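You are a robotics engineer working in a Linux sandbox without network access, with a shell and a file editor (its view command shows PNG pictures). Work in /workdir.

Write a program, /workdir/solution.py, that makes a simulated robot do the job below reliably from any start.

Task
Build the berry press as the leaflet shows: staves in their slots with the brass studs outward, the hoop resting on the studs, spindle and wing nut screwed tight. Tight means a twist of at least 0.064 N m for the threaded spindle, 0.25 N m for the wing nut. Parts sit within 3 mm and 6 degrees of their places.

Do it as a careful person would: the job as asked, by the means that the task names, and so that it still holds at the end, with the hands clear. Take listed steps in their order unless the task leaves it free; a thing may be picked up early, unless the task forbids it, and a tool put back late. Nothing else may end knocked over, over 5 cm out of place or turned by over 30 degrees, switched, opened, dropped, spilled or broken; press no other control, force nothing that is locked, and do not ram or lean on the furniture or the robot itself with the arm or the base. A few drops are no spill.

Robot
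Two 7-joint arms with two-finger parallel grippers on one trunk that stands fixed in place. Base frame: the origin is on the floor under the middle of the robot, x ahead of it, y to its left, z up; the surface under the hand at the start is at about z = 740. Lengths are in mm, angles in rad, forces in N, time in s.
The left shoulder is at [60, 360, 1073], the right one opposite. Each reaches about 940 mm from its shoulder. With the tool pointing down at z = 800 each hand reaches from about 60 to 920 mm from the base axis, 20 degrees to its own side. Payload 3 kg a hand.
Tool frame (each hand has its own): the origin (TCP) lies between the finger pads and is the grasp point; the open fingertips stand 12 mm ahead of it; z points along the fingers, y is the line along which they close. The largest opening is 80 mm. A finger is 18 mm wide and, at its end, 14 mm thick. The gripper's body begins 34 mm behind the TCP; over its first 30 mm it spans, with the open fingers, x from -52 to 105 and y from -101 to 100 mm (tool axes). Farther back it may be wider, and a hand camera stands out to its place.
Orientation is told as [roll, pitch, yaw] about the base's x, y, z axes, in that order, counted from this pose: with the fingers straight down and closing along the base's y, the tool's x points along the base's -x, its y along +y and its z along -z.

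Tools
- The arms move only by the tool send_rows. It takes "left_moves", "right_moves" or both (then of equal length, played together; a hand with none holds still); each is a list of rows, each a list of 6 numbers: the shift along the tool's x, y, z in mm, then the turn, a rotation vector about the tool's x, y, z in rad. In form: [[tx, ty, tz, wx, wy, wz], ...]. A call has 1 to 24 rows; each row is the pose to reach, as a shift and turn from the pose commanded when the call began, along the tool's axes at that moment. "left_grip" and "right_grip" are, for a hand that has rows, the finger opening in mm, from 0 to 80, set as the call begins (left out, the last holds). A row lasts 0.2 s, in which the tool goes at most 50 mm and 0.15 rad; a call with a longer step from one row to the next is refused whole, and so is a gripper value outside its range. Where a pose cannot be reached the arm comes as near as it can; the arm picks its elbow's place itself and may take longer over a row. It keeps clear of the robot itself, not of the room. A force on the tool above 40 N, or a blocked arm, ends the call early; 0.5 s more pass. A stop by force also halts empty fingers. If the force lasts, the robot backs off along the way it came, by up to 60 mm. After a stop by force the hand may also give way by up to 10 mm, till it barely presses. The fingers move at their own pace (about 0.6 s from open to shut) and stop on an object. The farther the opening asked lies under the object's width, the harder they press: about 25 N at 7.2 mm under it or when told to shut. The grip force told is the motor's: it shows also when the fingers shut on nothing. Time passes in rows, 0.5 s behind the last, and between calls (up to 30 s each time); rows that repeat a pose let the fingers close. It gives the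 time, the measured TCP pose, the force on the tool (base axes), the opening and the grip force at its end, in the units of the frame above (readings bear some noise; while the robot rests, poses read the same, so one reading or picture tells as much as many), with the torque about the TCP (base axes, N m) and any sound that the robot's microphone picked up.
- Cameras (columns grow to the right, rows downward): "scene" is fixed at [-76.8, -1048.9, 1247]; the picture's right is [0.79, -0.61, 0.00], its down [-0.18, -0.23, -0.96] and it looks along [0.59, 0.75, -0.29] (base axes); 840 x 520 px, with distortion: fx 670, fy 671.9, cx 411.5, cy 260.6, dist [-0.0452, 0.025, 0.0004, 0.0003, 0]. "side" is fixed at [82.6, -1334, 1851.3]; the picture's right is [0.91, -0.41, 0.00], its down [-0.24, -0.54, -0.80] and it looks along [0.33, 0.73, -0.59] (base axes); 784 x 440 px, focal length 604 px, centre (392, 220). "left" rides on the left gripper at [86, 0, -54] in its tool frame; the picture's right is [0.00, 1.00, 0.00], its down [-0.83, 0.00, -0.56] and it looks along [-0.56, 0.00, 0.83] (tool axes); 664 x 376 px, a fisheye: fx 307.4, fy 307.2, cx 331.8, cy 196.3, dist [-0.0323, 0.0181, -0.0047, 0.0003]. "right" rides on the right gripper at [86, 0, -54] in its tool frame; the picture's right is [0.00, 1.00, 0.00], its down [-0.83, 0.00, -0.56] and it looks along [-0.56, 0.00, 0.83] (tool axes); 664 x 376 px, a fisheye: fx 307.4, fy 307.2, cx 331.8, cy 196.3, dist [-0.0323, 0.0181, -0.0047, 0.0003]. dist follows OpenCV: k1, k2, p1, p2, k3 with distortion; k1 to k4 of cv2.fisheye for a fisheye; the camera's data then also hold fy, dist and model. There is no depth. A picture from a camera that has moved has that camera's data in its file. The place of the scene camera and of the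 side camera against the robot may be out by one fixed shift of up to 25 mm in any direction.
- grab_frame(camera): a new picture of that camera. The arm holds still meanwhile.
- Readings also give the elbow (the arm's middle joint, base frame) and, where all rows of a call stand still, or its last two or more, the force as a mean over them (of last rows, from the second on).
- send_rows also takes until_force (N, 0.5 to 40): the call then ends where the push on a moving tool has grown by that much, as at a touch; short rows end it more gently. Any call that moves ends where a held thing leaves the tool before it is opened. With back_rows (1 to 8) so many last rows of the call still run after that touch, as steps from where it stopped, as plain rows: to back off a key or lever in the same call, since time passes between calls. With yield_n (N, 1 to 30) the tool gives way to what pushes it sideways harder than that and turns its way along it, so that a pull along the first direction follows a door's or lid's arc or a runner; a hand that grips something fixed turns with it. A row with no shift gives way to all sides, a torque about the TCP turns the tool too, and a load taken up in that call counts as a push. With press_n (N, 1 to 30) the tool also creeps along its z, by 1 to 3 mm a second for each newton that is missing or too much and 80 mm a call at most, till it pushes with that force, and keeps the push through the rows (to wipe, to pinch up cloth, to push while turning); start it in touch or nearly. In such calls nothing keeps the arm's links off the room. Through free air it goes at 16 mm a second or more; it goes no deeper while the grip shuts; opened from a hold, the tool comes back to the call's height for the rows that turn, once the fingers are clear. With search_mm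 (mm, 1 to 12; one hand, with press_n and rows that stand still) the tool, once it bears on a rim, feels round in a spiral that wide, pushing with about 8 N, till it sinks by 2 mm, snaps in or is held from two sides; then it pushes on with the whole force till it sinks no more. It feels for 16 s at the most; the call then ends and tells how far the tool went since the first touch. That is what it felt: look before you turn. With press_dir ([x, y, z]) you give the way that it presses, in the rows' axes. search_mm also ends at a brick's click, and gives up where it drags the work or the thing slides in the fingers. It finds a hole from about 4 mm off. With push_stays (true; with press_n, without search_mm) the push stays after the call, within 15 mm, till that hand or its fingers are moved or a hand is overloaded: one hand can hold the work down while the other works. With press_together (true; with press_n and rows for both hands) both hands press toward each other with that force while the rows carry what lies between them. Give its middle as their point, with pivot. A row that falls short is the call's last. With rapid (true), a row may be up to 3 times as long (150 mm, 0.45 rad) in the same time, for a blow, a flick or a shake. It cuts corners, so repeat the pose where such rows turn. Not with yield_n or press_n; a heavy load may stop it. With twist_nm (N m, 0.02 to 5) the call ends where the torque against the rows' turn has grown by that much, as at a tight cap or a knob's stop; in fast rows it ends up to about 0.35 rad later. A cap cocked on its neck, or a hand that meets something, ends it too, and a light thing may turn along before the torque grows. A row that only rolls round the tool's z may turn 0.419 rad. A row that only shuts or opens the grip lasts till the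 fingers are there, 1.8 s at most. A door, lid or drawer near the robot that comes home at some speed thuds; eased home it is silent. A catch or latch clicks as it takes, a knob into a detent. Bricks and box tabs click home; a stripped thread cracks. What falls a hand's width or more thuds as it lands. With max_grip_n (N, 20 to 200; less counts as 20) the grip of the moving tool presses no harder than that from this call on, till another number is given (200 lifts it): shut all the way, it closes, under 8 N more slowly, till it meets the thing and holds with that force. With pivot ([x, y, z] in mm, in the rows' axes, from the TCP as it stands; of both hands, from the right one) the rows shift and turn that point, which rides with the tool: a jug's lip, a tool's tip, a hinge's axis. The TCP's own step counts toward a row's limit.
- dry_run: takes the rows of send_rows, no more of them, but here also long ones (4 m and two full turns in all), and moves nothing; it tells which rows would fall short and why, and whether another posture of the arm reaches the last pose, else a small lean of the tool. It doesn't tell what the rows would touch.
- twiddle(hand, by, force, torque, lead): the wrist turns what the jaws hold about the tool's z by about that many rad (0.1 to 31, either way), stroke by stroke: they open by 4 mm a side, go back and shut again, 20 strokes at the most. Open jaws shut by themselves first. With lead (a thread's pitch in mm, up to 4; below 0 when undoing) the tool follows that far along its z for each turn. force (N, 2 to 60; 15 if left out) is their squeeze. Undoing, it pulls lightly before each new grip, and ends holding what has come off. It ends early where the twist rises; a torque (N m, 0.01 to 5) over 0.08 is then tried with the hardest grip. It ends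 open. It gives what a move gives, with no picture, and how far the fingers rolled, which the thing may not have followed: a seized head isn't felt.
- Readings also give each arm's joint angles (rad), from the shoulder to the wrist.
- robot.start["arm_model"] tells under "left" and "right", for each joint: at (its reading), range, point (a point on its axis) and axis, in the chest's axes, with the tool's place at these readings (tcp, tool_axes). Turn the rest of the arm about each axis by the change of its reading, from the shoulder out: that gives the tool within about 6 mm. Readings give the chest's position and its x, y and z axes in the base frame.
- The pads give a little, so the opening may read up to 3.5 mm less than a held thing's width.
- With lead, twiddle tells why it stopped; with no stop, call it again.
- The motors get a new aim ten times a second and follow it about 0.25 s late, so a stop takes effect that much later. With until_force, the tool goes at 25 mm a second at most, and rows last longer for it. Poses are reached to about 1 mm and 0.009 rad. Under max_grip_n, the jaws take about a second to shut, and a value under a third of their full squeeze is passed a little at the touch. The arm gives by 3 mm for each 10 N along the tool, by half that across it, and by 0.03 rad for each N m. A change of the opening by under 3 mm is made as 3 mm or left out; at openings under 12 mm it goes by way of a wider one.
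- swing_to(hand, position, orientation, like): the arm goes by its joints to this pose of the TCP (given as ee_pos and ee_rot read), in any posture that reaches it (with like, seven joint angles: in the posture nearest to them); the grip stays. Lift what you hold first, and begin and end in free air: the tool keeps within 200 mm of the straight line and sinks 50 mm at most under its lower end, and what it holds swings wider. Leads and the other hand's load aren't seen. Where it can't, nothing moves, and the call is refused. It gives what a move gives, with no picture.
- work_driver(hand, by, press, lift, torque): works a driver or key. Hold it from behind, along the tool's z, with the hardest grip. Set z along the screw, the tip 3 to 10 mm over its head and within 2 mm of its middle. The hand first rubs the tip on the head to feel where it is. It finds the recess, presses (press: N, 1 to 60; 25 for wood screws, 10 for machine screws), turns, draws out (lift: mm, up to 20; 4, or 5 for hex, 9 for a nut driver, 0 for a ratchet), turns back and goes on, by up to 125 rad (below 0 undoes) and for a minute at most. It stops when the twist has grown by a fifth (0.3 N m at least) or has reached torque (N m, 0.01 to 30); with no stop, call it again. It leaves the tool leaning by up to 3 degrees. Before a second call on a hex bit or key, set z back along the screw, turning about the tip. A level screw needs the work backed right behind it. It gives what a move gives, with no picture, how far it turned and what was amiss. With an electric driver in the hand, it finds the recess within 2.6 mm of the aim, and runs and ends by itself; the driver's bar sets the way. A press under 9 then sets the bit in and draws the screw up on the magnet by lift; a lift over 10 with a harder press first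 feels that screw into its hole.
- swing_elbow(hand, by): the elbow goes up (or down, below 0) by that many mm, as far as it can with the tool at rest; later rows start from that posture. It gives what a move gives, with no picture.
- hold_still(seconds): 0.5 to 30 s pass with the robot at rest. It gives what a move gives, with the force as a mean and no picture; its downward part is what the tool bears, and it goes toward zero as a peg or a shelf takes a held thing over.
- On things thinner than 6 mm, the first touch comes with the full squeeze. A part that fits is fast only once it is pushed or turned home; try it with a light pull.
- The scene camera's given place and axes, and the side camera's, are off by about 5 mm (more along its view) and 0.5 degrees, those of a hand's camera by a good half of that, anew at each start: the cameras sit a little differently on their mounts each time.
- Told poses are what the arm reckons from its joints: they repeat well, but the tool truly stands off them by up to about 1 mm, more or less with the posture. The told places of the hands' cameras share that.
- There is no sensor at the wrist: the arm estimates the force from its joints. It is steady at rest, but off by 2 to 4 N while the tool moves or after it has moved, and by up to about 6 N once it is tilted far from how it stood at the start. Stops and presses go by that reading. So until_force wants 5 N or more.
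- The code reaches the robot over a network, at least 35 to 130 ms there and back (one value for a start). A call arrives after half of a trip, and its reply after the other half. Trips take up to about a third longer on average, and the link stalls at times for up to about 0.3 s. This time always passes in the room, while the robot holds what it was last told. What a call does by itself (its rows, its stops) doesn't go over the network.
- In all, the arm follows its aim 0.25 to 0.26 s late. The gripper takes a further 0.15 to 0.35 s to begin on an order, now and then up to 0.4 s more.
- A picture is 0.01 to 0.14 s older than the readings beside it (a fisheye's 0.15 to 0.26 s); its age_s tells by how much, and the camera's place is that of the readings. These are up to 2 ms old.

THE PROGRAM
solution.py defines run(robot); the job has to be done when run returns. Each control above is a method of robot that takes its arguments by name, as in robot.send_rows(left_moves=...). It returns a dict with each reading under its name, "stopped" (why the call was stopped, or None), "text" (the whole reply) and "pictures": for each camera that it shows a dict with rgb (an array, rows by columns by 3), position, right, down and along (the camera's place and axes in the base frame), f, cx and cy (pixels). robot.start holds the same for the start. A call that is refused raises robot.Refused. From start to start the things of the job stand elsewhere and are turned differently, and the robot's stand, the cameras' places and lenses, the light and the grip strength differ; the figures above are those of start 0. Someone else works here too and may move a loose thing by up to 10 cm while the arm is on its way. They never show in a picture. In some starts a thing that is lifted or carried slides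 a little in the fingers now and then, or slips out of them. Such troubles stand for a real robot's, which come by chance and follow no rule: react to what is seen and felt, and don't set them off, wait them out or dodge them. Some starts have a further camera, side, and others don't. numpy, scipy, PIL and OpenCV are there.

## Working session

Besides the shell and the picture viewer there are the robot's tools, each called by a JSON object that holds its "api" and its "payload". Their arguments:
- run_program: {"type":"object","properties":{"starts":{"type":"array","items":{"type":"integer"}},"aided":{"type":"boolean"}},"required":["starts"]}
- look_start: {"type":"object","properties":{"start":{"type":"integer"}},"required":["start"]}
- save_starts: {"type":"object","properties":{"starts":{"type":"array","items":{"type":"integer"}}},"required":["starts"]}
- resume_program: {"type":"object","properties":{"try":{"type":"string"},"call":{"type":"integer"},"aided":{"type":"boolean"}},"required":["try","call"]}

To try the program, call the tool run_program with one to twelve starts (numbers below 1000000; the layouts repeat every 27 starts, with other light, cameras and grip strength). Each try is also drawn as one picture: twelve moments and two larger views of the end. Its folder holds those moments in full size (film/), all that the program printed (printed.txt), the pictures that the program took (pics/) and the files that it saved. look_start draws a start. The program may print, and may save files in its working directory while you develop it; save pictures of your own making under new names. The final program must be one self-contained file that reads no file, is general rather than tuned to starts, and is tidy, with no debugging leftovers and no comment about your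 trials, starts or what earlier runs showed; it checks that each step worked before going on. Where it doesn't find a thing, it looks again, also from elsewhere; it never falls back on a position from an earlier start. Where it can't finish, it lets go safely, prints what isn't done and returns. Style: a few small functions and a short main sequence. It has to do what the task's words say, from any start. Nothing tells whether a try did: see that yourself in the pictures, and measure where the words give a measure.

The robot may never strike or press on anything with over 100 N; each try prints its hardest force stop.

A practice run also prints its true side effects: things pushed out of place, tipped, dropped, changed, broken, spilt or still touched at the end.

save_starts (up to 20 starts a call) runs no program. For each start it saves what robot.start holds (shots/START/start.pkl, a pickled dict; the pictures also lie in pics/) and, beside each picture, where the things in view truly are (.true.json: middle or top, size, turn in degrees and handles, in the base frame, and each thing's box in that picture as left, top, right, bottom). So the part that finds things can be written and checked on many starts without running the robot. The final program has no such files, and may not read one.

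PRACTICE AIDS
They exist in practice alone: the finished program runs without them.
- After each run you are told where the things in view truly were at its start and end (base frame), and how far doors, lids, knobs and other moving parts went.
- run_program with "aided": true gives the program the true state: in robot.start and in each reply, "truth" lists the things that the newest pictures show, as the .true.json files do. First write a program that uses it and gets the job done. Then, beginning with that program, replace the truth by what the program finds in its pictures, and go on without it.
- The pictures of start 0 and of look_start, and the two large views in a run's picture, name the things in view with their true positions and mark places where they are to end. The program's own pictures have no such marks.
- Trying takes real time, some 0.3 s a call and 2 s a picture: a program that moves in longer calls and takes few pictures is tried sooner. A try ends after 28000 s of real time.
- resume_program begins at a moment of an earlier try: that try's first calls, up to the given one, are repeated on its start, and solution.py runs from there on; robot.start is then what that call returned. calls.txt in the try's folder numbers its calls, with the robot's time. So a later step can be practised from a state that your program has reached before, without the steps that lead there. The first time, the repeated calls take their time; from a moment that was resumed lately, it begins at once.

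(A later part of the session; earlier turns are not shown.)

```bash
cd /workdir && cat src/g_work.py hooks.py
```

```text
# ---------------------------------------------------------------- taking and fitting

Seat = collections.namedtuple("Seat", "place entry")
SINK = 4


def take(scene, things, goals):
    """Grips one of the things in a way that suits one of the goals. Gives the plan, or None if no grip suits."""
    for _ in range(8):
        plan = best_plan(scene, things, goals)
        if plan is None:
            return None
        _, hand, thing, grip, _ = plan
        opening, expected = grip.width + PLAY, thing.place @ grip.tool
        scene.go(hand, expected @ HOVER, grip=opening)
        if not scene.follow(hand.look(), thing):
            scene.find_again(thing)
            continue
        tool = thing.place @ grip.tool
        if differ(expected, tool, 10, 0.25) or hand.strain(tool) + crowding(scene, hand, tool, opening, thing) == np.inf:
            continue
        tool = shift(z=max(0, 1 - floor_gap(scene, tool, opening))) @ tool
        if not (hand.move(tool @ shift(z=-25)) or hand.move(tool, until_force=10)):
            x, _, z, _, pitch, _ = as_row(inv(hand.tool) @ thing.place @ grip.tool)
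            hand.set_fingers(0)
            if hand.holds(grip.width):
                hand.load = Load(thing, pose((x, 0, z), (0, pitch, 0)) @ inv(grip.tool), grip.width, thing.place)
                return plan
            hand.set_fingers(opening)
        hand.move(tool @ HOVER)
    raise Stuck(f"the {things[0].kind.name} cannot be gripped")


def check_hold(scene, hand):
    """Sees how the load sits between the fingers now: as before, slid down a little, or shifted and tipped."""
    view, (thing, hold, _, _) = hand.look(), hand.load
    kind, place, axes = thing.kind, view.tool @ hold, view.tool @ turn(x=PI / 2)
    if kind is not SPRING:
        view.behind(scene.besides(thing))
        tries = [view.settle(kind, [place], 0, (0.4, 0.7, 0.3, 0.005, 0.005, 0.01), axes),
                 view.settle(kind, [shift(z=-z) @ place for z in range(2, 16)], 0, (0.5, 1, 0.3, 0.005, 0.005, 0.015), axes),
                 view.settle(kind, [view.tool @ turn(y=angle) @ hold for angle in np.arange(-0.6, 0.61, 0.03)], 12,
                             (2, 2, 0.3, 0.005, 0.005, 0.05), axes)]
        place = tries[np.argmax([seen.agreement - doubt for seen, doubt in zip(tries, (0, 0.06, 0.14))])].place
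    thing.place, hand.load = place, hand.load._replace(hold=inv(view.tool) @ place)
    return view


def release(scene, hand):
    """Opens the fingers. A load that has slipped out before is looked for. Tells whether it was still held."""
    (thing, hold, width, _), hand.load = hand.load, None
    held, thing.place = hand.holds(width), hand.tool @ hold
    hand.set_fingers(width + PLAY)
    if not held:
        hand.move(shift(z=40) @ hand.aim)
        scene.find([thing], [thing.place[:3, 3]])
    return held


def set_down(scene, hand, place):
    """Puts the load gently at a free place."""
    tool_at = lambda height: shift(z=height) @ place @ inv(hand.load.hold)
    if not scene.go(hand, tool_at(40)):
        check_hold(scene, hand)
        hand.move(tool_at(40), tool_at(20)) or hand.move(tool_at(-1), until_force=6)
    if release(scene, hand):
        hand.move(hand.aim @ HOVER)


def fetch(scene, things, goals):
    """Takes one of the things for one of the goals; where no grip serves both, it is set down elsewhere first."""
    for _ in range(4):
        if plan := take(scene, things, goals):
            return plan
        if any(plan := take(scene, [thing], stopovers(scene, thing, goals)) for thing in things):
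            set_down(scene, plan.hand, plan.goal)
        else:
            scene.find_again(things[0])
    raise Stuck(f"no hand can get at the {things[0].kind.name}")


def lowest(scene, hand, tool_at, height):
    """How near to its place the hand can bring its load before it would touch the press."""
    free = lambda height: room(scene, hand, tool_at(height), hand.load.width + PLAY, hand.load.thing)
    while height > 0:
        step = min(height, max(0.5, free(height) - 1.5))
        if free(height - step) < 1.5:
            break
        height -= step
    return height


def probe(hand, start, travel, least):
    """Goes down from start; where the load bears on a rim, tries a little ahead and behind. Tells whether it got that far."""
    ahead = unit(np.cross(start[:3, 1], [0, 0, 1]))
    for offset in (0, 1.2, -1.2, 2.5, -2.5, 4, -4):
        hand.steer(pose(offset * ahead) @ start, hand.load.hold[:3, 3])
        hand.move(shift(z=-travel) @ hand.aim, until_force=8)
        if start[2, 3] - hand.tool[2, 3] > least or not hand.holds(hand.load.width):
            return True
        hand.move(at_height(hand.aim, start[2, 3]))
    return False


def lower(scene, hand, goal, seat):
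    """Sets the load on its guide and takes it down as far as the hand can follow. Tells whether the hand may open."""
    twin = inv(scene.pan.place @ shift(z=seat.entry - SINK) @ seat.place) @ goal
    tool_at = lambda height: scene.pan.place @ shift(z=height) @ seat.place @ twin @ inv(hand.load.hold)
    scene.go(hand, scene.route(hand, hand.aim, tool_at(0), hand.load)[1])
    for _ in range(5):
        if not hand.holds(hand.load.width):
            return True
        view = check_hold(scene, hand)
        if scene.sees_pan(view) and not scene.follow(view, scene.pan):
            return False
        near = tool_at(seat.entry + 15)
        if differ(view.tool, near, 8, 0.08):
            above = at_height(near, max(near[2, 3], hand.aim[2, 3]))
            hand.move(above, above) or hand.move(near, until_force=8)
            continue
        travel = seat.entry + 4 - lowest(scene, hand, tool_at, seat.entry)
        if probe(hand, tool_at(seat.entry + 4), travel, min(travel - 2, 16)):
            return True
        hand.move(near)
    return False


def inspect(scene, hand, thing, seat):
    """Looks at the press from above. Tells whether the thing sits in its place, and if so notes that."""
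    for yaw in (0, 0.9 if hand.wound < 0 else -0.9):
        tool = pose((scene.pan.place @ seat.place)[:3, 3]) @ turn(z=swing_and_yaw(hand.aim)[1] + yaw) @ DOWN
        tool = at_height(tool, scene.pan.place[2, 3] + 240)
        hand.move(at_height(hand.aim, max(tool[2, 3], hand.aim[2, 3])), tool)
        view = hand.look()
        scene.follow(view, scene.pan)
        targets = [scene.pan.place @ seat.place @ twist for twist in spun(48 if thing.kind is NUT else 1, span=PI)]
        seen = view.behind(scene.besides(thing)).settle(thing.kind, targets, 0, (0.7, 0.7, 1.5, 0.02, 0.02, 0.04))
        target = min(targets, key=lambda place: norm(place - seen.place))
        if seen.agreement > 0.55 and not differ(target, seen.place, 3, 0.09):
            thing.place = target
            return True
    return False


def fit_part(scene, things, seat):
    """Takes one of the things and puts it in its place in the press."""
    for _ in range(5):
        goal = scene.pan.place @ shift(z=seat.entry - SINK) @ seat.place
        _, hand, thing, _, goal = fetch(scene, things, [goal @ twin for twin in things[0].kind.twins])
        if not lower(scene, hand, goal, seat):
            set_down(scene, hand, hand.load.origin)
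            scene.find_pan(scene.pan.place[:3, 3])
            draw_pan_near(scene)
        elif release(scene, hand):
            if inspect(scene, hand, thing, seat):
                scene.fitted.append(thing)
                return thing
            scene.find_again(thing)
        things = [thing]
    raise Stuck(f"the {things[0].kind.name} does not stay in its place")


def draw_pan_near(scene):
    """Slides the pan by its rim to where both hands can work on it."""
    for _ in range(3):
        goal = work_place(scene)
        if norm((goal - scene.pan.place)[:2, 3]) < 30 or not (plan := take(scene, [scene.pan], [goal])):
            return
        hand, hold = plan.hand, plan.hand.load.hold
        hand.move(pose((goal - scene.pan.place)[:3, 3] * (1, 1, 0)) @ hand.aim, pace=12)
        scene.note(scene.pan, hand.tool @ hold)
        hand.load = None
        hand.set_fingers(plan.grip.width + PLAY)
        scene.find_pan(scene.pan.place[:3, 3])


# ---------------------------------------------------------------- screwing

LEAD = 1.75
SPINDLE_TWIST, NUT_TWIST = 0.1, 0.45


def straddle(scene, thing):
    """Puts open fingers round a thing that stands on its thread."""
    options = [(hand, thing.place @ grip.tool, grip) for hand in scene.hands for grip in thing.kind.grips if grip.cost == 0]
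    hand, tool, grip = min(options, key=lambda option: option[0].strain(option[1]) + norm(option[0].aim - option[1]) / 100)
    scene.go(hand, tool @ shift(z=-30), grip=grip.width + PLAY)
    hand.steer(tool @ shift(z=-22), np.zeros(3))
    hand.move(hand.aim @ shift(z=22), until_force=10)
    return hand, grip


def twirl(hand, grip):
    """Screws in the round spindle. Tells whether it got tight."""
    for _ in range(4):
        stopped = hand.read(hand.robot.twiddle(hand=hand.side, by=31, force=30, lead=LEAD, torque=SPINDLE_TWIST))["stopped"]
        hand.aim = hand.tool
        if stopped:
            return "torque asked for" in stopped
    return False


def half_turns(hand, grip):
    """Screws down the wing nut by its wing tips, half a turn at a time. Tells whether it got tight."""
    for _ in range(18):
        hand.set_fingers(0)
        if not hand.holds(grip.width):
            return False
        if stopped := hand.send(rolled(hand.aim, hand.wound + 1.4, 0.3), twist_nm=NUT_TWIST):
            return "torque" in stopped
        lower_down = hand.aim @ shift(z=LEAD / 2)
        hand.send([lower_down] * 4 + rolled(lower_down, -PI, 0.4), grip=grip.width + PLAY)
    return False


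def screw(scene, thing, turning, seat):
    """Turns a thing that stands on its thread till it is tight and all the way down."""
    for _ in range(3):
        hand, grip = straddle(scene, thing)
        tight = turning(hand, grip)
        hand.set_fingers(grip.width + PLAY)
        thing.place = hand.tool @ inv(grip.tool)
        if inspect(scene, hand, thing, seat) and tight:
            return
    raise Stuck(f"the {thing.kind.name} is not screwed tight")


# ---------------------------------------------------------------- the job

TOP = 190.5


def on_spindle(height):
    return Seat(shift(z=height), TOP - height)


STEPS = [(SPINDLE, Seat(shift(z=29.3), 4.1)), (STRAINER, on_spindle(33.4)), (SPRING, on_spindle(55.4)),
         *[(STAVE, Seat(slot, 18.2)) for slot in SLOTS[::2] + SLOTS[1::2]], (HOOP, Seat(shift(z=113), 21)), (PLATE, on_spindle(111.4)),
         (SPACER, on_spindle(141.4)), (SPACER, on_spindle(157.4)), (WASHER, on_spindle(173.4)), (NUT, on_spindle(TOP - 2.5))]


def survey(scene):
    """Finds the boards, the pan and all the parts. Gives each camera's picture of its own fingers."""
    for hand in scene.hands:
        hand.move(at_height(hand.aim, hand.home[2, 3]), hand.home, grip=80)
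    pads_seen = [scene.measure_mount(hand) for hand in scene.hands]
    for hand in scene.hands:
        scene.find_bench(hand)
        hand.move(hand.home)
    scene.add(SPINDLE, scene.bench @ SOCKET)
    for place in RACK:
        scene.add(STAVE, scene.bench @ place)
    scene.find_pan(moved(scene.bench, np.array([80, 0, 0])))
    scene.find([scene.add(kind) for kind in (PLATE, STRAINER, SPACER, SPACER, WASHER, NUT, SPRING, HOOP)])
    return pads_seen


def prepare(scene):
    """Finds everything, draws the pan within reach and sets the cameras by it."""
    for hand, own_pads in zip(scene.hands, survey(scene)):
        draw_pan_near(scene)
        while not scene.calibrate(hand, own_pads):
            scene.find_pan(scene.pan.place[:3, 3])
            draw_pan_near(scene)


def build(scene):
    """Fits the parts in the leaflet's order."""
    for kind, seat in STEPS[len(scene.fitted):]:
        thing = fit_part(scene, [thing for thing in scene.things if thing.kind is kind and thing not in scene.fitted], seat)
        if kind is SPINDLE:
            screw(scene, thing, twirl, Seat(shift(z=22.5), 0))
        if kind is NUT:
            screw(scene, thing, half_turns, on_spindle(177.4))


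def run(robot):
    scene = Scene(robot)
    try:
        prepare(scene)
        build(scene)
    except Stuck as trouble:
        print(f"Not finished: {trouble}. Still to fit:", ", ".join(kind.name for kind, _ in STEPS[len(scene.fitted):]) or "nothing")
    for hand in scene.hands if scene.bench is not None else ():
        scene.park(hand)




# ---- development hooks
import pickle as _pk, time as _time
np.set_printoptions(precision=2, suppress=True, linewidth=200)
_n = [0]; _calls = [0]; _T = [0]; _S = [None]
def _p(*a): print(f'[{_calls[0]} {_T[0]:.0f}s]', *a, flush=True)
def _r(T): return None if T is None else np.round(as_row(T) * [1, 1, 1, 57.3, 57.3, 57.3], 1)
_init = View.__init__
def _vinit(self, picture, tool, opening, mount, tint):
    _init(self, picture, tool, opening, mount, tint); _n[0] += 1; self.n = _n[0]; sc = _S[0]
    _pk.dump(dict(picture={k: (cv2.imencode('.png', v)[1] if k == 'rgb' else v) for k, v in picture.items()}, tool=tool, opening=opening, mount=mount, tint=tint,
                  bench=sc.bench, things=[(t.kind.name, t.place, t in sc.fitted) for t in sc.things]), open('view%03d.pkl' % _n[0], 'wb'))
View.__init__ = _vinit
_settle = View.settle
def _vsettle(self, kind, guesses, reach, *a, **k):
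    s = _settle(self, kind, guesses, reach, *a, **k)
    if reach != 7: _pk.dump((self.n, kind.name, s.place, s.agreement, reach), open('fits.pkl', 'ab')); _last.append('%.2f' % s.agreement)
    return s
_last = []
def _ags():
    out = '/'.join(_last); _last.clear(); return out
View.settle = _vsettle
def _wrap(owner, name, show):
    old = owner[name] if isinstance(owner, dict) else getattr(owner, name)
    def new(*a, **k):
        out = old(*a, **k); text = show(out, *a, **k)
        if text and not _quiet[0]: _p(text)
        return out
    owner.__setitem__(name, new) if isinstance(owner, dict) else setattr(owner, name, new)
_wrap(Scene, 'search', lambda s, sc, v, t: f'  search v{v.n} {t.kind.name} {s.score:.2f} {s.agreement:.2f} {_r(s.place)}' if s.score > .4 else None)
_wrap(Scene, 'measure_mount', lambda v, sc, h: f'mount {h.side} {_r(h.mount)}')
_wrap(Scene, 'calibrate', lambda o, sc, h, v: f'calibrated {h.side} {_r(inv(v.camera) @ v.tool @ h.mount)} pan {_r(sc.pan.place)}')
_wrap(Scene, 'find_bench', lambda o, sc, h: f'bench {_r(sc.bench)} tint {h.tint}')
_wrap(Scene, 'find_pan', lambda o, sc, *a: f'pan {_r(sc.pan.place)}')
_wrap(Hand, 'steer', lambda o, h, t, p: f'  steer miss {moved(t, p) - moved(h.tool, p)} rot {_r(inv(t) @ h.tool)[3:]}')
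_wrap(globals(), 'best_plan', lambda p, sc, things, *a, **k: f'plan {things[0].kind.name} ' + (f'{p.hand.side} cost {p.cost:.1f} at {np.round(p.thing.place[:3, 3])} lean {norm(swing_and_yaw(p.thing.place @ p.grip.tool)[0]):.2f}>{norm(swing_and_yaw(p.goal @ p.grip.tool)[0]):.2f} wound {p.hand.posture(p.thing.place @ p.grip.tool)[2]:.1f}>{p.hand.posture(p.goal @ p.grip.tool)[2]:.1f}' if p else 'NONE'))
_wrap(globals(), 'take', lambda o, *a, **k: o and f'  took, opening {o.hand.opening} off {_r(o.hand.load.hold @ o.grip.tool)}')
_wrap(globals(), 'lowest', lambda o, *a, **k: f'  lowest {o:.1f} of {a[-1]:.1f}')
_wrap(globals(), 'lower', lambda o, sc, h, goal, seat: f'  lowered {o} height {(h.tool @ h.load.hold @ shift(*h.load.thing.kind.shape.middle) - sc.pan.place @ seat.place @ shift(*h.load.thing.kind.shape.middle))[2, 3]:.1f}')
_wrap(globals(), 'set_down', lambda o, sc, h, place: f'  SET DOWN {_r(place)}')
_stopovers = stopovers
_quiet = [0]
def stopovers(*a):
    _quiet[0] = 1; t = _time.process_time(); out = _stopovers(*a); _quiet[0] = 0; _p(f'  STOPOVERS {len(out)} {_r(out[0]) if out else None} cpu {_time.process_time() - t:.0f}'); return out
class _Robot:
    def __init__(s, robot): s.robot, s.start, s.Refused = robot, robot.start, robot.Refused
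    def __getattr__(s, name):
        def call(**k):
            out = getattr(s.robot, name)(**k); _calls[0] += 1; _T[0] = out.get('t', _T[0])
            extra = {a: b for a, b in out.items() if a not in ('text', 'pictures', 'stopped', 't', 'truth', 'taken', 'stops so far') and not a.startswith(('left_', 'right_', 'chest')) and 'joints allow' not in a and not a.startswith('stopped in')}
            if name != 'dry_run' and (out.get('stopped') or extra or name == 'twiddle'):
                side = 'left' if 'left_moves' in k or k.get('hand') == 'left' else 'right'
                why = (out.get('stopped') or '').split(': ', 1)[-1].split(';')[0].replace('the force on the tool', 'F').replace('changed by as much as was asked', 'touch')[:70]
                _p('  !', name[:4], side[0], why, out.get(side + '_ee_pos'), out.get(side + '_force'), out.get(side + '_width'), str(extra)[:200] if extra else '')
            return out
        return call
_sinit = Scene.__init__
def _scinit(self, robot): _sinit(self, _Robot(robot)); _S[0] = self
Scene.__init__ = _scinit
_KINDS = {k.name: k for k in (PAN, SPINDLE, STRAINER, SPRING, STAVE, HOOP, PLATE, SPACER, WASHER, NUT)}
def _save(sc):
    _pk.dump(dict(hands=[{k: v for k, v in vars(h).items() if k not in ('robot', 'load')} for h in sc.hands], bench=sc.bench, t=_T[0],
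                  things=[(t.kind.name, t.place) for t in sc.things], fitted=[sc.things.index(t) for t in sc.fitted]), open('state%03d.pkl' % _calls[0], 'wb'))
def _load(robot, run, call):
    d = _pk.load(open('/workdir/runs/%s/state%03d.pkl' % (run, call), 'rb')); _calls[0] = call; _n[0] = 100
    sc = Scene.__new__(Scene); _S[0] = sc; sc.hands = Hand.__new__(Hand), Hand.__new__(Hand); r = _Robot(robot)
    for h, v in zip(sc.hands, d['hands']): vars(h).update(v, robot=r, load=None)
    rep = r.hold_still(seconds=0.5); [h.read(rep) for h in sc.hands]
    sc.bench = d['bench']; sc.things = [Thing(_KINDS[n], p) for n, p in d['things']]; sc.pan = sc.things[0]; sc.fitted = [sc.things[i] for i in d['fitted']]
    return sc
_fit_part = fit_part
def fit_part(scene, things, *a, **k):
    _save(scene); _p('=== %s' % things[0].kind.name); out = _fit_part(scene, things, *a, **k); _save(scene); return out
_follow = Scene.follow
def _sfollow(sc, v, t):
    old = t.place; _last.clear(); ok = _follow(sc, v, t); d = _r(inv(old) @ t.place)
    if t.kind is not PAN or not ok or norm(d) > 1.2: _p(f'  follow v{v.n} {t.kind.name} {ok} {_ags()} {np.round(t.place[:3, 3], 1)} tilt {np.degrees(np.arccos(min(1, t.place[2, 2]))):.0f} d {d}')
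    return ok
Scene.follow = _sfollow
_check_hold = check_hold
def check_hold(sc, h):
    _last.clear(); hold = h.load.hold; v = _check_hold(sc, h); new = h.load.hold; _p(f'  hold v{v.n} {_ags()} d {np.round((new - hold)[:3, 3], 1)} {_r(new @ inv(hold))[3:]}'); return v
_wrap(globals(), 'inspect', lambda o, sc, h, t, seat: f'  INSPECT v{_n[0]} {o} {_ags()}')
def _p(*a):
    with open('log.txt', 'a') as f: print(f'[{_calls[0]} {_T[0]:.0f}s]', *a, *([f'(cpu {_time.process_time():.0f} wall {_time.time() - _t0:.0f})'] if str(a[0]).startswith('===') else []), file=f)
_wrap(globals(), 'half_turns', lambda o, h, g: f'  NUT tight {o} z {h.tool[2, 3]:.1f}')
_wrap(globals(), 'release', lambda o, *a: None if o else '  LOST')
_wrap(Scene, 'find_again', lambda o, sc, t: f'  FOUND AGAIN {t.kind.name} {_r(t.place)}')
_t0 = _time.time()
```

```bash
cd /workdir && cat dev.py fv.py sm.py t24.py t13.py res.sh; cat runs/034_start132/log.txt | cut -c1-190 | head -150; ls runs/034_start132 | grep -v view | grep -v state
```

```text
import glob,pickle,json,time,sys
exec(open('/workdir/src/a_geometry.py').read())
import os
for _f in ('b_things','c_vision','d_hand','e_scene','f_plan','g_work'):
    if os.path.exists(f'/workdir/src/{_f}.py'): exec(compile(open(f'/workdir/src/{_f}.py').read(),_f,'exec'))
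np.set_printoptions(precision=3,suppress=True,linewidth=170)
def toolof(rep,side):
    T=np.eye(4); T[:3,:3]=Rotation.from_euler('xyz',rep[side+'_ee_rot']).as_matrix()@np.diag([-1.,1,-1]); T[:3,3]=rep[side+'_ee_pos']; return T
def camof(p):
    T=np.eye(4); u,_,vt=np.linalg.svd(np.array([p['right'],p['down'],p['along']],float).T); T[:3,:3]=u@vt; T[:3,3]=p['position']; return T
def overlay(v,things,size=500,half=None,label=None,rgb=None):
    uv=np.vstack([v.pixels(moved(inv(v.camera)@T,v.visible(s,inv(v.camera)@T)[:,0])) for s,T in things]+[np.zeros((0,2))])
    if not len(uv): uv=np.array([[332.,188]])
    c=(uv.min(0)+uv.max(0))/2; half=half or max((uv.max(0)-uv.min(0)).max()/2+12,25); sc=size/2/half
    M=np.array([[-sc,0,size/2+sc*c[0]],[0,-sc,size/2+sc*c[1]]])
    im=cv2.warpAffine(topic(v),M,(size,size),flags=cv2.INTER_CUBIC)
    for p in uv@M[:,:2].T+M[:,2]: cv2.circle(im,(int(p[0]*16),int(p[1]*16)),14,(0,255,0),-1,cv2.LINE_AA,4)
    if label: cv2.putText(im,label,(4,16),0,.5,(0,0,0),3); cv2.putText(im,label,(4,16),0,.5,(0,255,255),1)
    return im
def topic(v): return (np.clip(v.light*1.7,0,1)**(1/2.2)*255).astype(np.uint8)[:,:,::-1].copy()
def sheet(ims,out='v/a.png',n=3):
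    ims=list(ims)
    while len(ims)%n: ims.append(ims[0]*0)
    cv2.imwrite(out,np.vstack([np.hstack(ims[i:i+n]) for i in range(0,len(ims),n)]))
def loadv(f,mount=None):
    d=pickle.load(open(f,'rb')); p=d['picture']; p['rgb']=cv2.imdecode(p['rgb'],1)
    v=View(p,d['tool'],d['opening'],d['mount'] if mount is None else mount,d.get('tint',np.ones(3))); v.pic=p; v.mount=d['mount']; return v
def truth(s):
    T={}
    for f in glob.glob(f'/workdir/shots/{s%27}/pics/*.true.json'):
        for t in json.load(open(f))['things']: T[(t['name'],tuple(t['centre']))]=t
    return list(T.values())
RUNS={55:'runs/015_start55',**{s:f'runs/016_start{s}' for s in (57,60,61,70,73)}}
def refv(s,i):
    M={(a,b):m for a,b,m in pickle.load(open('/workdir/G.pkl','rb'))[1]}
    return loadv(RUNS[s]+'/view%03d.pkl'%i,M[(s,4 if i<10 else 15)])
def ortho(v,x0,x1,y0,y1,z,res=.5,grid=50):
    X,Y=np.meshgrid(np.arange(x1,x0,-res),np.arange(y1,y0,-res),indexing='ij'); P=np.stack([X,Y,X*0+z],-1)
    uv=v.pixels(moved(inv(v.camera),P)).astype(np.float32); im=cv2.remap(topic(v),uv,None,cv2.INTER_CUBIC)
    for x in range(x0//grid*grid,x1,grid):
        r=int((x1-x)/res); cv2.putText(im,str(x),(0,r),0,.45,(255,255,0),1)
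        for y in range(y0//grid*grid,y1,grid): cv2.drawMarker(im,(int((y1-y)/res),r),(255,255,0),0,7)
    for y in range(y0//grid*grid,y1,grid): cv2.putText(im,str(y),(int((y1-y)/res),12),0,.45,(255,255,0),1)
    return im
KINDS={k.name:k for k in (PAN,SPINDLE,STRAINER,SPRING,STAVE,HOOP,PLATE,SPACER,WASHER,NUT)}
def st(run,i):
    f=glob.glob('/workdir/runs/%s*/view%03d.pkl'%(run,i))[0]
    return loadv(f),pickle.load(open(f,'rb'))
def rw(T): return np.round(as_row(T)*[1,1,1,57.3,57.3,57.3],1)
def fitsof(run):
    f=open(glob.glob('/workdir/runs/%s*/fits.pkl'%run)[0],'rb'); fits=[]
    while True:
        try: fits.append(pickle.load(f))
        except EOFError: return fits
def scene_of(run,call=None):
    f=sorted(glob.glob('/workdir/runs/%s*/state%s.pkl'%(run,'*' if call is None else '%03d'%call)))[-1]; d=pickle.load(open(f,'rb'))
    sc=Scene.__new__(Scene); sc.hands=Hand.__new__(Hand),Hand.__new__(Hand)
    for h,v in zip(sc.hands,d['hands']): vars(h).update(v,robot=None,load=None)
    sc.bench=d['bench']; sc.things=[Thing(KINDS[n],p) for n,p in d['things']]; sc.pan=sc.things[0]; sc.fitted=[sc.things[i] for i in d['fitted']]
    return sc
# fv.py run view... : overlays the fits made on those views
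from dev import *
run=glob.glob('runs/%s*'%sys.argv[1])[0]
fits=[]
with open(run+'/fits.pkl','rb') as f:
    while True:
        try: fits.append(pickle.load(f))
        except EOFError: break
KINDS={k.name:k for k in (PAN,SPINDLE,STRAINER,SPRING,STAVE,HOOP,PLATE,SPACER,WASHER,NUT)}
ims=[]
for a in sys.argv[2:]:
    full=a.endswith('f'); i=int(a.rstrip('f'))
    v=loadv(run+'/view%03d.pkl'%i)
    mine=[f for f in fits if f[0]==i and f[1]!='pan'] or [f for f in fits if f[0]==i]
    if full or not mine:
        im=cv2.resize(topic(v)[::-1,::-1][:,144:520],(420,420),interpolation=cv2.INTER_CUBIC); cv2.putText(im,'v%d'%i,(4,16),0,.5,(0,255,255),1); ims.append(im); continue
    for n,name,T,ag,reach in mine:
        v.behind([])
        ims.append(overlay(v,[(KINDS[name].shape,T)],size=420,label='v%d %s r%d %.2f'%(i,name,reach,ag)))
sheet(ims)
# sm.py run : short account of each try of a batch
import sys,glob,re,os
for d in sorted(glob.glob('/workdir/runs/%s*'%sys.argv[1])):
    L=open(d+'/log.txt').read().split('\n') if os.path.exists(d+'/log.txt') else []; s=int(d.split('start')[-1])
    print('##',os.path.basename(d),'layout',s%27,'parts',sum('===' in l for l in L),[l[:110] for l in open(d+'/printed.txt').read().split('\n') if l and not l.startswith('truly')][-2:])
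    part=''; n=0
    for l in L:
        if '===' in l: part=l.split('=== ')[1].split(' (')[0]
        bad=re.search(r'LOST|AGAIN|SET DOWN|STOPOVERS|False|NONE|left the tool|thud|crack|reach|blocked',l) or ('  ! ' in l and not re.search('twid|touch|torque grew',l))
        m=re.search(r'hold v\d+ \S* d \[(.*?)\] \[(.*?)\]',l)
        if m and (max(abs(float(x)) for x in m[1].split())>2.5 or max(abs(float(x)) for x in m[2].split())>3): bad=len(sys.argv)>2
        if bad:
            n+=1
            if n<9: print('   ',part[:8],l[:150])
from dev import *
for run in sys.argv[1:]:
    sc=scene_of(run); kind,seat=STEPS[len(sc.fitted)]; th=[t for t in sc.things if t.kind is kind and t not in sc.fitted][0]
    goal=sc.pan.place@shift(z=seat.entry-SINK)@seat.place; print(run,kind.name,rw(th.place),rw(goal)); goals=[goal@t for t in kind.twins]
    t=time.time(); p=best_plan(sc,[th],goals); print(p and (p.cost,p.hand.side,p.grip.cost),time.time()-t)
    if not p:
        s=stopovers(sc,th,goals); print([rw(x) for x in s],time.time()-t); p=best_plan(sc,[th],s); print(p and (p.cost,p.hand.side,p.grip.cost,p.grip.width,rw(p.goal)))
from t7 import *
K=pickle.load(open('K.pkl','rb')); ALL=pickle.load(open('ALL.pkl','rb'))
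def tint(v,K): 
    c=v.at(v.light,moved(K,BENCH.core))[v.at(v.field,moved(K,BENCH.core))>0]; return np.exp(np.median(np.log(c/c[:,1:2]),0))
def mkscene(s):
    sc=Scene.__new__(Scene); sc.bench=K[s]@shift(-1.15); sc.pan=Thing(PAN,pantruth(s)); sc.things=[sc.pan]; sc.add(SPINDLE,sc.bench@SOCKET)
    for r in RACK: sc.add(STAVE,sc.bench@r)
    return sc
if __name__=='__main__':
  ims=[]
  for s in RUNS:
    for i in (11,12,14,10):
        v=refv(s,i); v.tint=tint(refv(s,10),K[s]); sc=mkscene(s); out=[]
        for kind in (PLATE,STRAINER,SPACER,SPACER,WASHER,NUT,SPRING):
            th=sc.add(kind); t=time.time(); r=sc.search(v,th)
            if r.place is None: out.append('   none    '); ims.append(np.zeros((110,110,3),np.uint8)); continue
            m=moved(r.place,kind.shape.middle); e=min([norm(moved(T,kind.shape.middle)-m) for n,T in ALL[s].items() if n[:5] in kind.name+' nut'[:0] or (n=='nut' and kind is NUT)]+[99])
            out.append(f'{r.score:.2f} {r.agreement:.2f} {"ok" if e<25 else "XX"} {time.time()-t:.0f}s'); ims.append(overlay(v,[(kind.shape,r.place)],size=110,label=f'{r.score:.2f} {r.agreement:.2f}'))
            if r.score>.5 and r.agreement>.5: th.place=r.place
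        print(s,i,' | '.join(out),flush=True)
  sheet(ims,n=14)
#!/bin/bash
# res.sh run call : builds a solution that resumes from that saved state
cd /workdir
cat > /tmp/res.py <<F
def run(robot):
    scene = _load(robot, '$1', $2)
    try:
        build(scene)
    except Stuck as trouble:
        print("Not finished:", trouble)
F
./build.sh /tmp/res.py $3
[4 6s] mount left [ 86.7   1.5 -55.6 -26.8 -26.8  87. ]
[6 8s] mount right [ 92.7  -1.9 -60.1 -26.6 -26.8  87.1]
[9 13s] bench [ 761.  -154.3  738.8    0.     0.    -3. ] tint [1.49 1.   0.45]
[13 22s] bench [ 762.4 -154.8  740.1    0.     0.    -3. ] tint [1.46 1.   0.48]
[18 32s] pan [ 822.7 -158.7  740.2   -0.    -0.  -179.5]
[22 37s]   search v6 pressure plate 0.57 0.51 [ 624.  -260.5  740.6    0.     0.    -3. ]
[22 37s]   search v6 strainer disc 0.74 0.76 [ 848.2 -338.9  750.2    0.     0.    -2.8]
[22 37s]   search v6 spacer 0.76 0.93 [ 842.6 -442.1  750.4    0.     0.     0.4]
[22 37s]   search v6 spacer 0.70 0.79 [ 584.1 -511.4  740.1  -17.4   -7.1    5.5]
[22 37s]   search v6 washer 0.75 0.77 [ 648.  -512.1  759.     0.     0.    -1.9]
[22 37s]   search v6 wing nut 0.63 0.86 [ 738.8 -336.1  749.8    0.     0.   161.8]
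[22 37s]   search v6 spring 0.59 0.83 [ 703.6 -541.7  749.8    0.     0.     3.9]
[30 65s]   search v8 pressure plate 0.52 0.37 [ 625.3 -264.5  739.9    0.     0.    -2.9]
[35 78s]   search v9 hoop 0.62 0.63 [835.7 107.2 748.7   0.    0.   -3.3]
[44 93s]   search v11 pressure plate 0.69 0.60 [ 624.3 -261.6  741.3  -12.8   -0.4   -7.4]
[44 93s] plan pan right cost 0.2 at [ 823. -159.  740.] lean 0.00>0.00 wound -0.1>-0.2
[51 103s]   took, opening 3.6 off [-0.2  0.  -0.6  0.   0.  -0. ]
[57 112s] pan [ 652.2 -111.   739.9    0.     0.   177.5]
[70 131s] calibrated left [ 0.3 -0.2  0.1 -0.1 -0.1  0.1] pan [ 651.6 -110.8  740.     0.     0.   177.4]
[83 151s] calibrated right [-0.1  0.4 -0.2  0.2  0.   0. ] pan [ 651.3 -110.7  739.6    0.     0.   177.4]
[83 151s] === spindle (cpu 37 wall 291)
[83 151s] plan spindle right cost 1.4 at [ 848. -520.  750.] lean 0.25>0.25 wound -0.6>0.2
[87 158s]   follow v20 spindle True 0.77 [ 847.6 -519.1  749.9] tilt 0 d [-1.   0.7 -0.2  0.   0.  -0. ]
[90 162s]   took, opening 11.6 off [ 0.8  0.   0.9  0.  -0.2  0. ]
[94 168s]   hold v21 0.72/0.74/0.72 d [ 1.5 -0.2 -0.8] [ 0.1  0.8 -0. ]
[98 174s]   hold v22 0.71/0.71/0.58 d [ 0.1 -0.  -0.1] [ 0. -0. -0.]
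[98 174s]   lowest 0.0 of 4.1
[99 176s]   steer miss [-0.28  0.02 -0.34] rot [0.1 0.2 0.1]
[100 177s]   lowered True height 0.8
[104 181s]   INSPECT v23 True 0.98/0.74
[108 186s]   steer miss [0.15 0.05 0.54] rot [-0.2  0.3  0.1]
[110 251s]   ! twid r  [651.2, -110.1, 918.5] [3.3, -3.3, -0.2] 19.6 {'fingers rolled': 18.675, 'strokes': 7}
[111 294s]   ! twid r the twist at the wrist rose to the torque asked for [651.5, -110.5, 916.8] [1.1, -1.5, 1.4] 19.4 {'fingers rolled': 6.353, 'strokes': 5}
[115 298s]   INSPECT v24 True 0.97/0.69
[115 298s] === strainer disc (cpu 39 wall 449)
[115 298s] plan strainer disc right cost 0.7 at [ 848. -339.  750.] lean 0.80>0.80 wound 0.7>0.1
[119 304s]   follow v25 strainer disc True 0.76/0.78 [ 846.2 -339.   750.7] tilt 0 d [-2.  -0.2  0.5  0.   0.   0.2]
[122 308s]   took, opening 21.7 off [ 0.  -0.  -0.1 -0.   0.1 -0. ]
[126 314s]   hold v26 0.74/0.75/0.75 d [-0.5  0.1  0.3] [ 0.1 -0.1  0.1]
[126 314s]   lowest 48.4 of 157.1
[130 321s]   steer miss [ 0.01 -0.27 -0.28] rot [-0.1  0.2  0.1]
[131 326s]   lowered True height 48.2
[135 331s]   INSPECT v27 True 0.95/0.87
[135 331s] === spring (cpu 41 wall 492)
[135 331s] plan spring right cost 0.1 at [ 704. -542.  750.] lean 0.00>0.00 wound 0.7>-0.1
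[139 337s]   follow v28 spring True 0.77 [ 701.1 -540.9  750.7] tilt 0 d [-2.4  0.9  0.9  0.   0.   7. ]
[142 341s]   took, opening 22.6 off [ 0.6  0.   0.4  0.  -0.  -0. ]
[146 346s]   hold v29  d [ 0.  0. -0.] [-0.  0.  0.]
[146 346s]   lowest 58.2 of 135.1
[152 355s]   steer miss [-0.34 -0.05 -0.4 ] rot [ 0.  -0.  -0.2]
[153 359s]   lowered True height 58.8
[157 363s]   INSPECT v30 True 0.97/0.78
[157 363s] === stave (cpu 42 wall 528)
[157 363s] plan stave right cost 2.8 at [710.   9. 750.] lean 0.27>0.27 wound -1.5>-1.0
[161 369s]   follow v31 stave True 0.79 [707.6  10.1 750.7] tilt 0 d [ 2.4 -0.8  0.6  0.   0.   0.7]
[164 373s]   took, opening 24.4 off [-0.1  0.  -0.5  0.  -0.2  0. ]
[168 377s]   hold v32 0.71/0.58/0.64 d [0.7 0.4 0.3] [-0.1  0.5  0.1]
[172 386s]   hold v33 0.71/0.59/0.69 d [ 1.6  0.  -0.4] [-0.   1.3  0. ]
[172 386s]   lowest 0.0 of 18.2
[178 395s]   steer miss [0.08 0.22 0.46] rot [-0.   0.  -0.1]
[179 397s]   ! send r F touch [600.1, -124.7, 884.6] [-0.1, -1.5, 0.4] 24.4 
[186 406s]   steer miss [-0.47  0.54  0.36] rot [-0.   0.  -0.1]
[187 407s]   ! send r F touch [601.5, -125.0, 885.2] [0.7, -1.4, 0.7] 24.4 
[190 410s]   steer miss [ 0.02 -0.   -0.04] rot [-0.   0.  -0.1]
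[191 412s]   lowered True height 0.6
[195 416s]   INSPECT v34 True 0.98/0.74
[195 416s] === stave (cpu 45 wall 596)
[195 416s] plan stave right cost 2.6 at [713.  61. 750.] lean 0.27>0.27 wound -1.5>0.7
[199 421s]   follow v35 stave True 0.75 [709.9  62.1 751.2] tilt 0 d [ 2.8 -0.8  1.1  0.   0.   0.1]
[202 424s]   took, opening 24.4 off [0.4 0.  0.4 0.  0.2 0. ]
[206 431s]   hold v36 0.63/0.52/0.64 d [-1.1  0.   0.1] [ 0.  -0.8 -0. ]
[210 440s]   hold v37 0.71/0.53/0.66 d [-0.3 -0.1  0.1] [ 0.1 -0.  -0. ]
[210 440s]   lowest 0.0 of 18.2
[216 449s]   steer miss [ 0.98 -0.35  0.39] rot [ 0.3 -0.1  0.3]
[217 450s]   lowered True height 1.1
[221 454s]   INSPECT v38 True 0.93/0.86
[221 454s] === stave (cpu 46 wall 645)
[221 454s] plan stave right cost 3.3 at [650.  12. 750.] lean 0.27>0.27 wound -1.6>1.7
[225 461s]   follow v39 stave True 0.71 [647.   13.3 751.1] tilt 0 d [ 3.  -0.8  1.   0.   0.   0.7]
[228 465s]   took, opening 24.4 off [-0.6  0.  -0.   0.   0.2  0. ]
[233 474s]   hold v40 0.69/0.55/0.72 d [-1.2  0.4  0.6] [-0.1 -0.8  0.1]
[237 483s]   hold v41 0.74/0.62/0.71 d [ 0.2 -0.2 -0.1] [ 0.1 -0.   0. ]
[237 483s]   lowest 0.0 of 18.2
[243 492s]   steer miss [0.25 0.06 0.28] rot [-0.1  0.1  0.2]
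[244 493s]   lowered True height 1.3
[248 497s]   INSPECT v42 True 0.93/0.81
[248 497s] === stave (cpu 48 wall 702)
[248 497s] plan stave left cost 2.8 at [721. 217. 750.] lean 0.27>0.27 wound 1.0>-1.0
[253 508s]   follow v43 stave True 0.82 [718.9 217.5 751.3] tilt 0 d [ 2.  -0.5  1.2  0.   0.  -0.1]
[256 512s]   took, opening 24.4 off [-0.3  0.   1.   0.   0.1  0. ]
[260 519s]   hold v44 0.72/0.59/0.72 d [-1.1  1.2 -0.3] [-0.6 -0.8  0.1]
[264 528s]   hold v45 0.74/0.64/0.79 d [-0.1  0.1  0.1] [-0.1  0.1  0. ]
[264 528s]   lowest 0.0 of 18.2
[268 534s]   steer miss [ 0.12 -0.1   0.12] rot [-0.2  0.  -0.1]
[269 536s]   lowered True height 1.4
[273 540s]   INSPECT v46 True 0.94/0.85
[273 540s] === stave (cpu 50 wall 752)
[273 540s] plan stave left cost 2.6 at [661. 220. 750.] lean 0.27>0.27 wound 1.1>0.3
[277 547s]   follow v47 stave True 0.71 [658.9 221.3 751.3] tilt 0 d [ 2.1 -1.2  1.2  0.   0.   0. ]
[280 551s]   took, opening 24.4 off [ 0.1  0.  -2.   0.  -0.2  0. ]
[284 556s]   hold v48 0.76/0.55/0.76 d [ 0.5 -0.1  0.1] [0.2 0.6 0. ]
[288 565s]   hold v49 0.76/0.59/0.76 d [-0.  -0.   0.1] [0.  0.2 0. ]
[288 565s]   lowest 0.0 of 18.2
[292 571s]   steer miss [ 0.13 -0.03  0.31] rot [ 0.2 -0.   0.1]
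[293 573s]   lowered True height 0.8
[297 577s]   INSPECT v50 True 0.90/0.78
[297 577s] === stave (cpu 52 wall 803)
[297 577s] plan stave right cost 7.6 at [653.  64. 750.] lean 0.20>0.20 wound -1.6>-0.1
[302 588s]   follow v51 stave True 0.75 [650.   65.4 751. ] tilt 0 d [ 2.8 -1.   0.9  0.   0.   0. ]
[305 592s]   took, opening 24.0 off [-0.4  0.  -0.6  0.  -0.2  0. ]
[309 597s]   hold v52 0.73/0.74/0.74 d [-0.5  0.5  0.5] [-0.2 -0.7  0.1]
[313 606s]   hold v53 0.75/0.55/0.75 d [-1.2  0.1  0. ] [-0.1 -0.9  0. ]
[313 606s]   lowest 12.1 of 18.2
[318 614s]   steer miss [0.25 0.08 0.04] rot [-0.3 -0.2  0. ]
[319 615s]   lowered True height 12.2
[323 619s]   INSPECT v54 True 0.94/0.81
[323 619s] === stave (cpu 55 wall 855)
[323 619s] plan stave right cost 8.0 at [655. 116. 750.] lean 0.20>0.20 wound -1.6>1.2
[327 624s]   follow v55 stave True 0.73 [653.  117.1 751. ] tilt 0 d [ 2.5 -0.8  0.9  0.   0.  -0.2]
[330 628s]   took, opening 24.0 off [-0.3  0.  -0.2 -0.  -0.1  0. ]
[334 636s]   hold v56 0.71/0.70/0.71 d [-0.8 -0.1  0.4] [ 0.1 -0.7 -0. ]
[338 644s]   hold v57 0.79/0.62/0.57 d [ 0.2 -0.1 -0.1] [ 0.1  0.1 -0. ]
[338 644s]   lowest 11.6 of 18.2
[344 653s]   steer miss [-0.04 -0.67 -0.57] rot [-0.1  0.   0.1]
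[345 654s]   lowered True height 11.5
[349 658s]   INSPECT v58 True 0.90/0.83
[349 658s] === stave (cpu 57 wall 909)
[349 658s] plan stave right cost 8.8 at [658. 168. 750.] lean 0.20>0.20 wound -1.6>2.2
[353 666s]   follow v59 stave True 0.74 [655.6 169.2 750.9] tilt 0 d [ 2.6 -0.9  0.8  0.   0.   0.2]
[356 670s]   took, opening 24.0 off [ 0.7  0.  -0.1  0.  -0.1  0. ]
[361 679s]   hold v60 0.79/0.56/0.79 d [-1.5  0.2  0.3] [-0.1 -1.  -0. ]
[365 688s]   hold v61 0.78/0.69/0.77 d [-0.7 -0.   0. ] [ 0.1 -0.5 -0. ]
[365 688s]   lowest 11.6 of 18.2
[367 692s]   steer miss [-0.07 -0.29 -1.01] rot [ 0.1 -0.2  0.1]
[368 693s]   lowered True height 12.4
[372 697s]   INSPECT v62 True 0.91/0.79
[372 697s] === stave (cpu 59 wall 967)
[372 697s] plan stave left cost 7.4 at [718. 165. 750.] lean 0.20>0.20 wound 1.1>-0.4
[378 710s]   follow v63 stave True 0.73 [716.5 165.6 751.3] tilt 0 d [ 1.6 -0.6  1.2  0.   0.  -0.5]
[381 713s]   took, opening 24.0 off [1.3 0.  0.5 0.  0.1 0. ]
[385 720s]   hold v64 0.75/0.59/0.76 d [-0.4  0.6  0.2] [-0.2 -0.7 -0. ]
[389 729s]   hold v65 0.74/0.60/0.73 d [0.4 0.1 0.1] [-0.1  0.4 -0.1]
[389 729s]   lowest 10.8 of 18.2
[395 738s]   steer miss [ 0.39 -0.22  0.13] rot [-0.  -0.1  0. ]
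[396 738s]   lowered True height 11.0
[400 743s]   INSPECT v66 True 0.76/0.83
[400 743s] === stave (cpu 60 wall 1023)
[400 743s] plan stave left cost 6.5 at [715. 113. 750.] lean 0.20>0.20 wound 1.2>1.2
[404 749s]   follow v67 stave True 0.72 [713.6 114.1 751.2] tilt 0 d [ 1.9 -0.9  1.1  0.   0.   0.4]
[407 753s]   took, opening 23.9 off [1.9 0.  1.2 0.  0.1 0. ]
calls.txt
film
film.png
fits.pkl
log.txt
pics
printed.txt
solution.py
```

```bash
cd /workdir && cat runs/034_start132/log.txt | cut -c1-190 | tail -n +151 | tail -95; cat runs/034_start132/printed.txt | cut -c1-1500
```

```text
[411 758s]   hold v68 0.62/0.48/0.63 d [ 0.1  0.5 -0. ] [-0.1 -0.1  0.1]
[415 767s]   hold v69 0.65/0.58/0.66 d [-0.8  0.  -0. ] [-0.  -0.5 -0. ]
[415 767s]   lowest 10.4 of 18.2
[420 774s]   steer miss [ 0.22 -0.1   0.38] rot [ 0.1 -0.1  0. ]
[421 776s]   lowered True height 10.2
[425 780s]   INSPECT v70 True 0.79/0.76
[425 780s] === hoop (cpu 62 wall 1073)
[425 780s] plan hoop left cost 7.7 at [836. 107. 749.] lean 0.25>0.25 wound -0.7>-0.4
[429 786s]   follow v71 hoop True 0.52/0.55 [835.7 106.1 750. ] tilt 0 d [ 0.1 -1.1  1.3  0.   0.   0. ]
[431 789s]   ! send l F passed its limit at 40 N (the readings are from after the stop) [839.4, 181.1, 764.4] [-0.5, -0.9, -0.8] 23.9 
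[432 790s] plan hoop left cost 6.6 at [836. 106. 750.] lean 0.25>0.25 wound -0.7>-0.4
[435 792s]   follow v72 hoop True 0.58/0.62 [835.9 106.8 750.3] tilt 0 d [0.2 0.7 0.4 0.  0.  0.5]
[438 796s]   took, opening 11.8 off [ 1.1  0.  -0.1  0.  -0.  -0. ]
[442 801s]   hold v73 0.67/0.38/0.49 d [-0.3  0.2 -0.2] [-0.1  0.1 -0. ]
[446 807s]   hold v74 0.66/0.31/0.41 d [-0.   0.1 -0.1] [0.  0.1 0.1]
[446 807s]   lowest 0.0 of 21.0
[448 810s]   steer miss [ 0.2   0.1  -0.09] rot [-0.2  0.1  0.3]
[449 812s]   lowered True height 0.3
[453 816s]   INSPECT v75 True 0.81/0.78
[453 816s] === pressure plate (cpu 65 wall 1118)
[453 816s] plan pressure plate right cost 1.2 at [ 624. -262.  741.] lean 0.12>0.25 wound 0.0>0.1
[458 827s]   follow v76 pressure plate False 0.23/0.28 [ 624.3 -261.6  741.3] tilt 13 d [ 0.  0.  0. -0. -0.  0.]
[462 833s]   follow v77 pressure plate False 0.37/0.35 [ 624.3 -261.6  741.3] tilt 13 d [ 0.  0.  0. -0. -0.  0.]
[466 836s]   search v78 pressure plate 0.64 0.44 [ 623.6 -265.3  740.4    0.     0.    -2.9]
[470 841s]   search v79 pressure plate 0.58 0.48 [ 623.  -259.7  740.3    0.     0.    -3. ]
[474 845s]   search v80 pressure plate 0.63 0.54 [ 622.  -268.8  746.3  -13.     0.9    3. ]
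[474 845s]   FOUND AGAIN pressure plate [ 622.  -268.8  746.3  -13.     0.9    3. ]
[474 845s] plan pressure plate right cost 1.1 at [ 622. -269.  746.] lean 0.16>0.25 wound -0.2>0.1
[478 851s]   follow v81 pressure plate False 0.26/0.31 [ 622.  -268.8  746.3] tilt 13 d [ 0.  0.  0.  0. -0. -0.]
[482 856s]   follow v82 pressure plate True 0.37/0.81 [ 620.2 -269.1  748.5] tilt 13 d [-1.8 -0.7  2.1  0.2 -0.3 -0.1]
[482 856s]   FOUND AGAIN pressure plate [ 620.2 -269.1  748.5  -12.8    0.6    2.9]
[482 856s] plan pressure plate right cost 1.1 at [ 620. -269.  748.] lean 0.17>0.25 wound -0.2>0.1
[486 862s]   follow v83 pressure plate False 0.20/0.24 [ 620.2 -269.1  748.5] tilt 13 d [ 0.  0. -0.  0. -0. -0.]
[490 867s]   follow v84 pressure plate True 0.34/0.78 [ 620.3 -269.2  748.6] tilt 13 d [ 0.1 -0.2  0.1  0.   0.3  0.1]
[490 867s]   FOUND AGAIN pressure plate [ 620.3 -269.2  748.6  -12.8    0.9    2.9]
[490 867s] plan pressure plate right cost 1.1 at [ 620. -269.  749.] lean 0.16>0.25 wound -0.2>0.1
[494 872s]   follow v85 pressure plate True 0.25/0.58 [ 620.8 -268.1  748. ] tilt 13 d [ 0.6  1.2 -0.3  0.3  0.1  1.1]
[497 876s]   took, opening 23.8 off [ 0.6  0.   1.7  0.   0.2 -0. ]
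[501 881s]   hold v86 0.58/0.27/0.61 d [ 0.7  0.2 -2. ] [ 0.  -0.3 -0. ]
[505 885s]   hold v87 0.58/0.31/0.60 d [ 0.1  0.  -0.1] [-0.  0.  0.]
[505 885s]   lowest 19.9 of 79.1
[507 889s]   steer miss [ 0.16 -0.07 -0.12] rot [-0.1 -0.2 -0.2]
[508 892s]   lowered True height 20.5
[512 896s]   INSPECT v88 True 0.84/0.83
[512 896s] === spacer (cpu 74 wall 1210)
[512 896s] plan spacer right cost 1.1 at [ 843. -442.  750.] lean 0.25>0.25 wound -0.2>0.2
[516 902s]   follow v89 spacer True 0.75/0.75 [ 840.7 -441.8  750. ] tilt 0 d [-1.9  0.3 -0.4  0.   0.  -0.1]
[519 907s]   took, opening 45.4 off [ 1.   0.   0.5 -0.   0.  -0. ]
[523 912s]   hold v90 0.75/0.32/0.75 d [-0.2  0.2 -0.4] [-0.1  0.1  0. ]
[523 912s]   lowest 2.7 of 49.1
[526 918s]   steer miss [ 0.19 -0.1  -0.07] rot [-0.1  0.  -0. ]
[527 920s]   lowered True height 2.5
[531 924s]   INSPECT v91 True 0.86/0.74
[531 924s] === spacer (cpu 76 wall 1244)
[531 924s] plan spacer right cost 19.5 at [ 584. -511.  740.] lean 0.50>0.80 wound -1.4>0.1
[536 934s]   follow v92 spacer True 0.29/0.64 [ 581.1 -505.7  746.3] tilt 10 d [-1.6  3.7  7.9  8.6  2.7 -1.5]
[536 934s] plan spacer right cost 0.3 at [ 581. -506.  746.] lean 0.17>0.00 wound -0.3>-0.0
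[540 941s]   follow v93 spacer True 0.24/0.68 [ 583.1 -504.   747.6] tilt 18 d [  2.2   1.3   1.4   5.2 -14.2   6.6]
[540 941s] plan spacer right cost 0.8 at [ 583. -504.  748.] lean 0.31>0.00 wound -0.1>-0.0
[544 946s]   follow v94 spacer True 0.21/0.71 [ 583.6 -503.9  747.3] tilt 18 d [ 0.4  0.1 -0.4  0.9 -0.3  3.1]
[547 950s]   took, opening 45.4 off [ 0.8  0.   0.2  0.  -0.1  0. ]
[551 956s]   hold v95 0.71/0.72/0.72 d [-0.2  0.1  0. ] [ 0.1 -0.7  0. ]
[551 956s]   lowest 0.0 of 33.1
[555 962s]   steer miss [ 0.04  0.1  -0.12] rot [-0.2  0.1 -0.2]
[556 964s]   lowered True height 1.0
[560 968s]   INSPECT v96 True 0.85/0.63
[560 968s] === washer (cpu 79 wall 1301)
[560 968s] plan washer right cost 0.8 at [ 648. -512.  759.] lean 0.00>0.00 wound -0.2>-0.0
[564 975s]   follow v97 washer True 0.74/0.76 [ 647.4 -511.2  758.7] tilt 0 d [-0.6  1.  -0.3  0.   0.  -0.1]
[567 979s]   took, opening 28.7 off [1.1 0.  0.4 0.  0.1 0. ]
[571 984s]   hold v98 0.78/0.41/0.78 d [-0.3  0.2 -0.1] [0.  0.2 0. ]
[571 984s]   lowest 6.3 of 17.1
[573 988s]   steer miss [ 0.07  0.24 -0.62] rot [ 0.   0.1 -0.4]
[574 990s]   lowered True height 6.7
[578 993s]   INSPECT v99 True 0.85/0.86
[578 993s] === wing nut (cpu 82 wall 1343)
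[578 993s] plan wing nut right cost 0.0 at [ 739. -336.  750.] lean 0.00>0.00 wound 0.4>-0.0
[582 999s]   follow v100 wing nut True 0.62/0.67 [ 737.1 -336.3  750.5] tilt 0 d [ 1.5  0.7  0.6  0.   0.  -0.1]
[585 1003s]   took, opening 56.2 off [ 0.1  0.   0.9 -0.   0.   0. ]
[589 1008s]   hold v101 0.66/0.45/0.66 d [ 0.1  0.2 -0.1] [-0.3 -0.2  0.3]
[589 1008s]   lowest 0.0 of 2.5
[592 1013s]   steer miss [-0.11 -0.21 -0.13] rot [-0.1 -0.2 -0.1]
[593 1014s]   ! send r F touch [651.3, -111.2, 947.7] [0.8, -1.9, -0.1] 56.2 
[593 1014s]   lowered True height 1.0
[597 1018s]   INSPECT v102 True 0.87/0.67
[601 1023s]   steer miss [0.1  0.28 0.19] rot [ 0.1 -0.  -0.1]
[640 1142s]   ! send r the torque grew by the amount asked [651.5, -111.0, 934.6] [0.0, -1.7, 0.6] 56.0 
[640 1142s]   NUT tight True z 934.6
[644 1146s]   INSPECT v103 True 0.91/0.60
```

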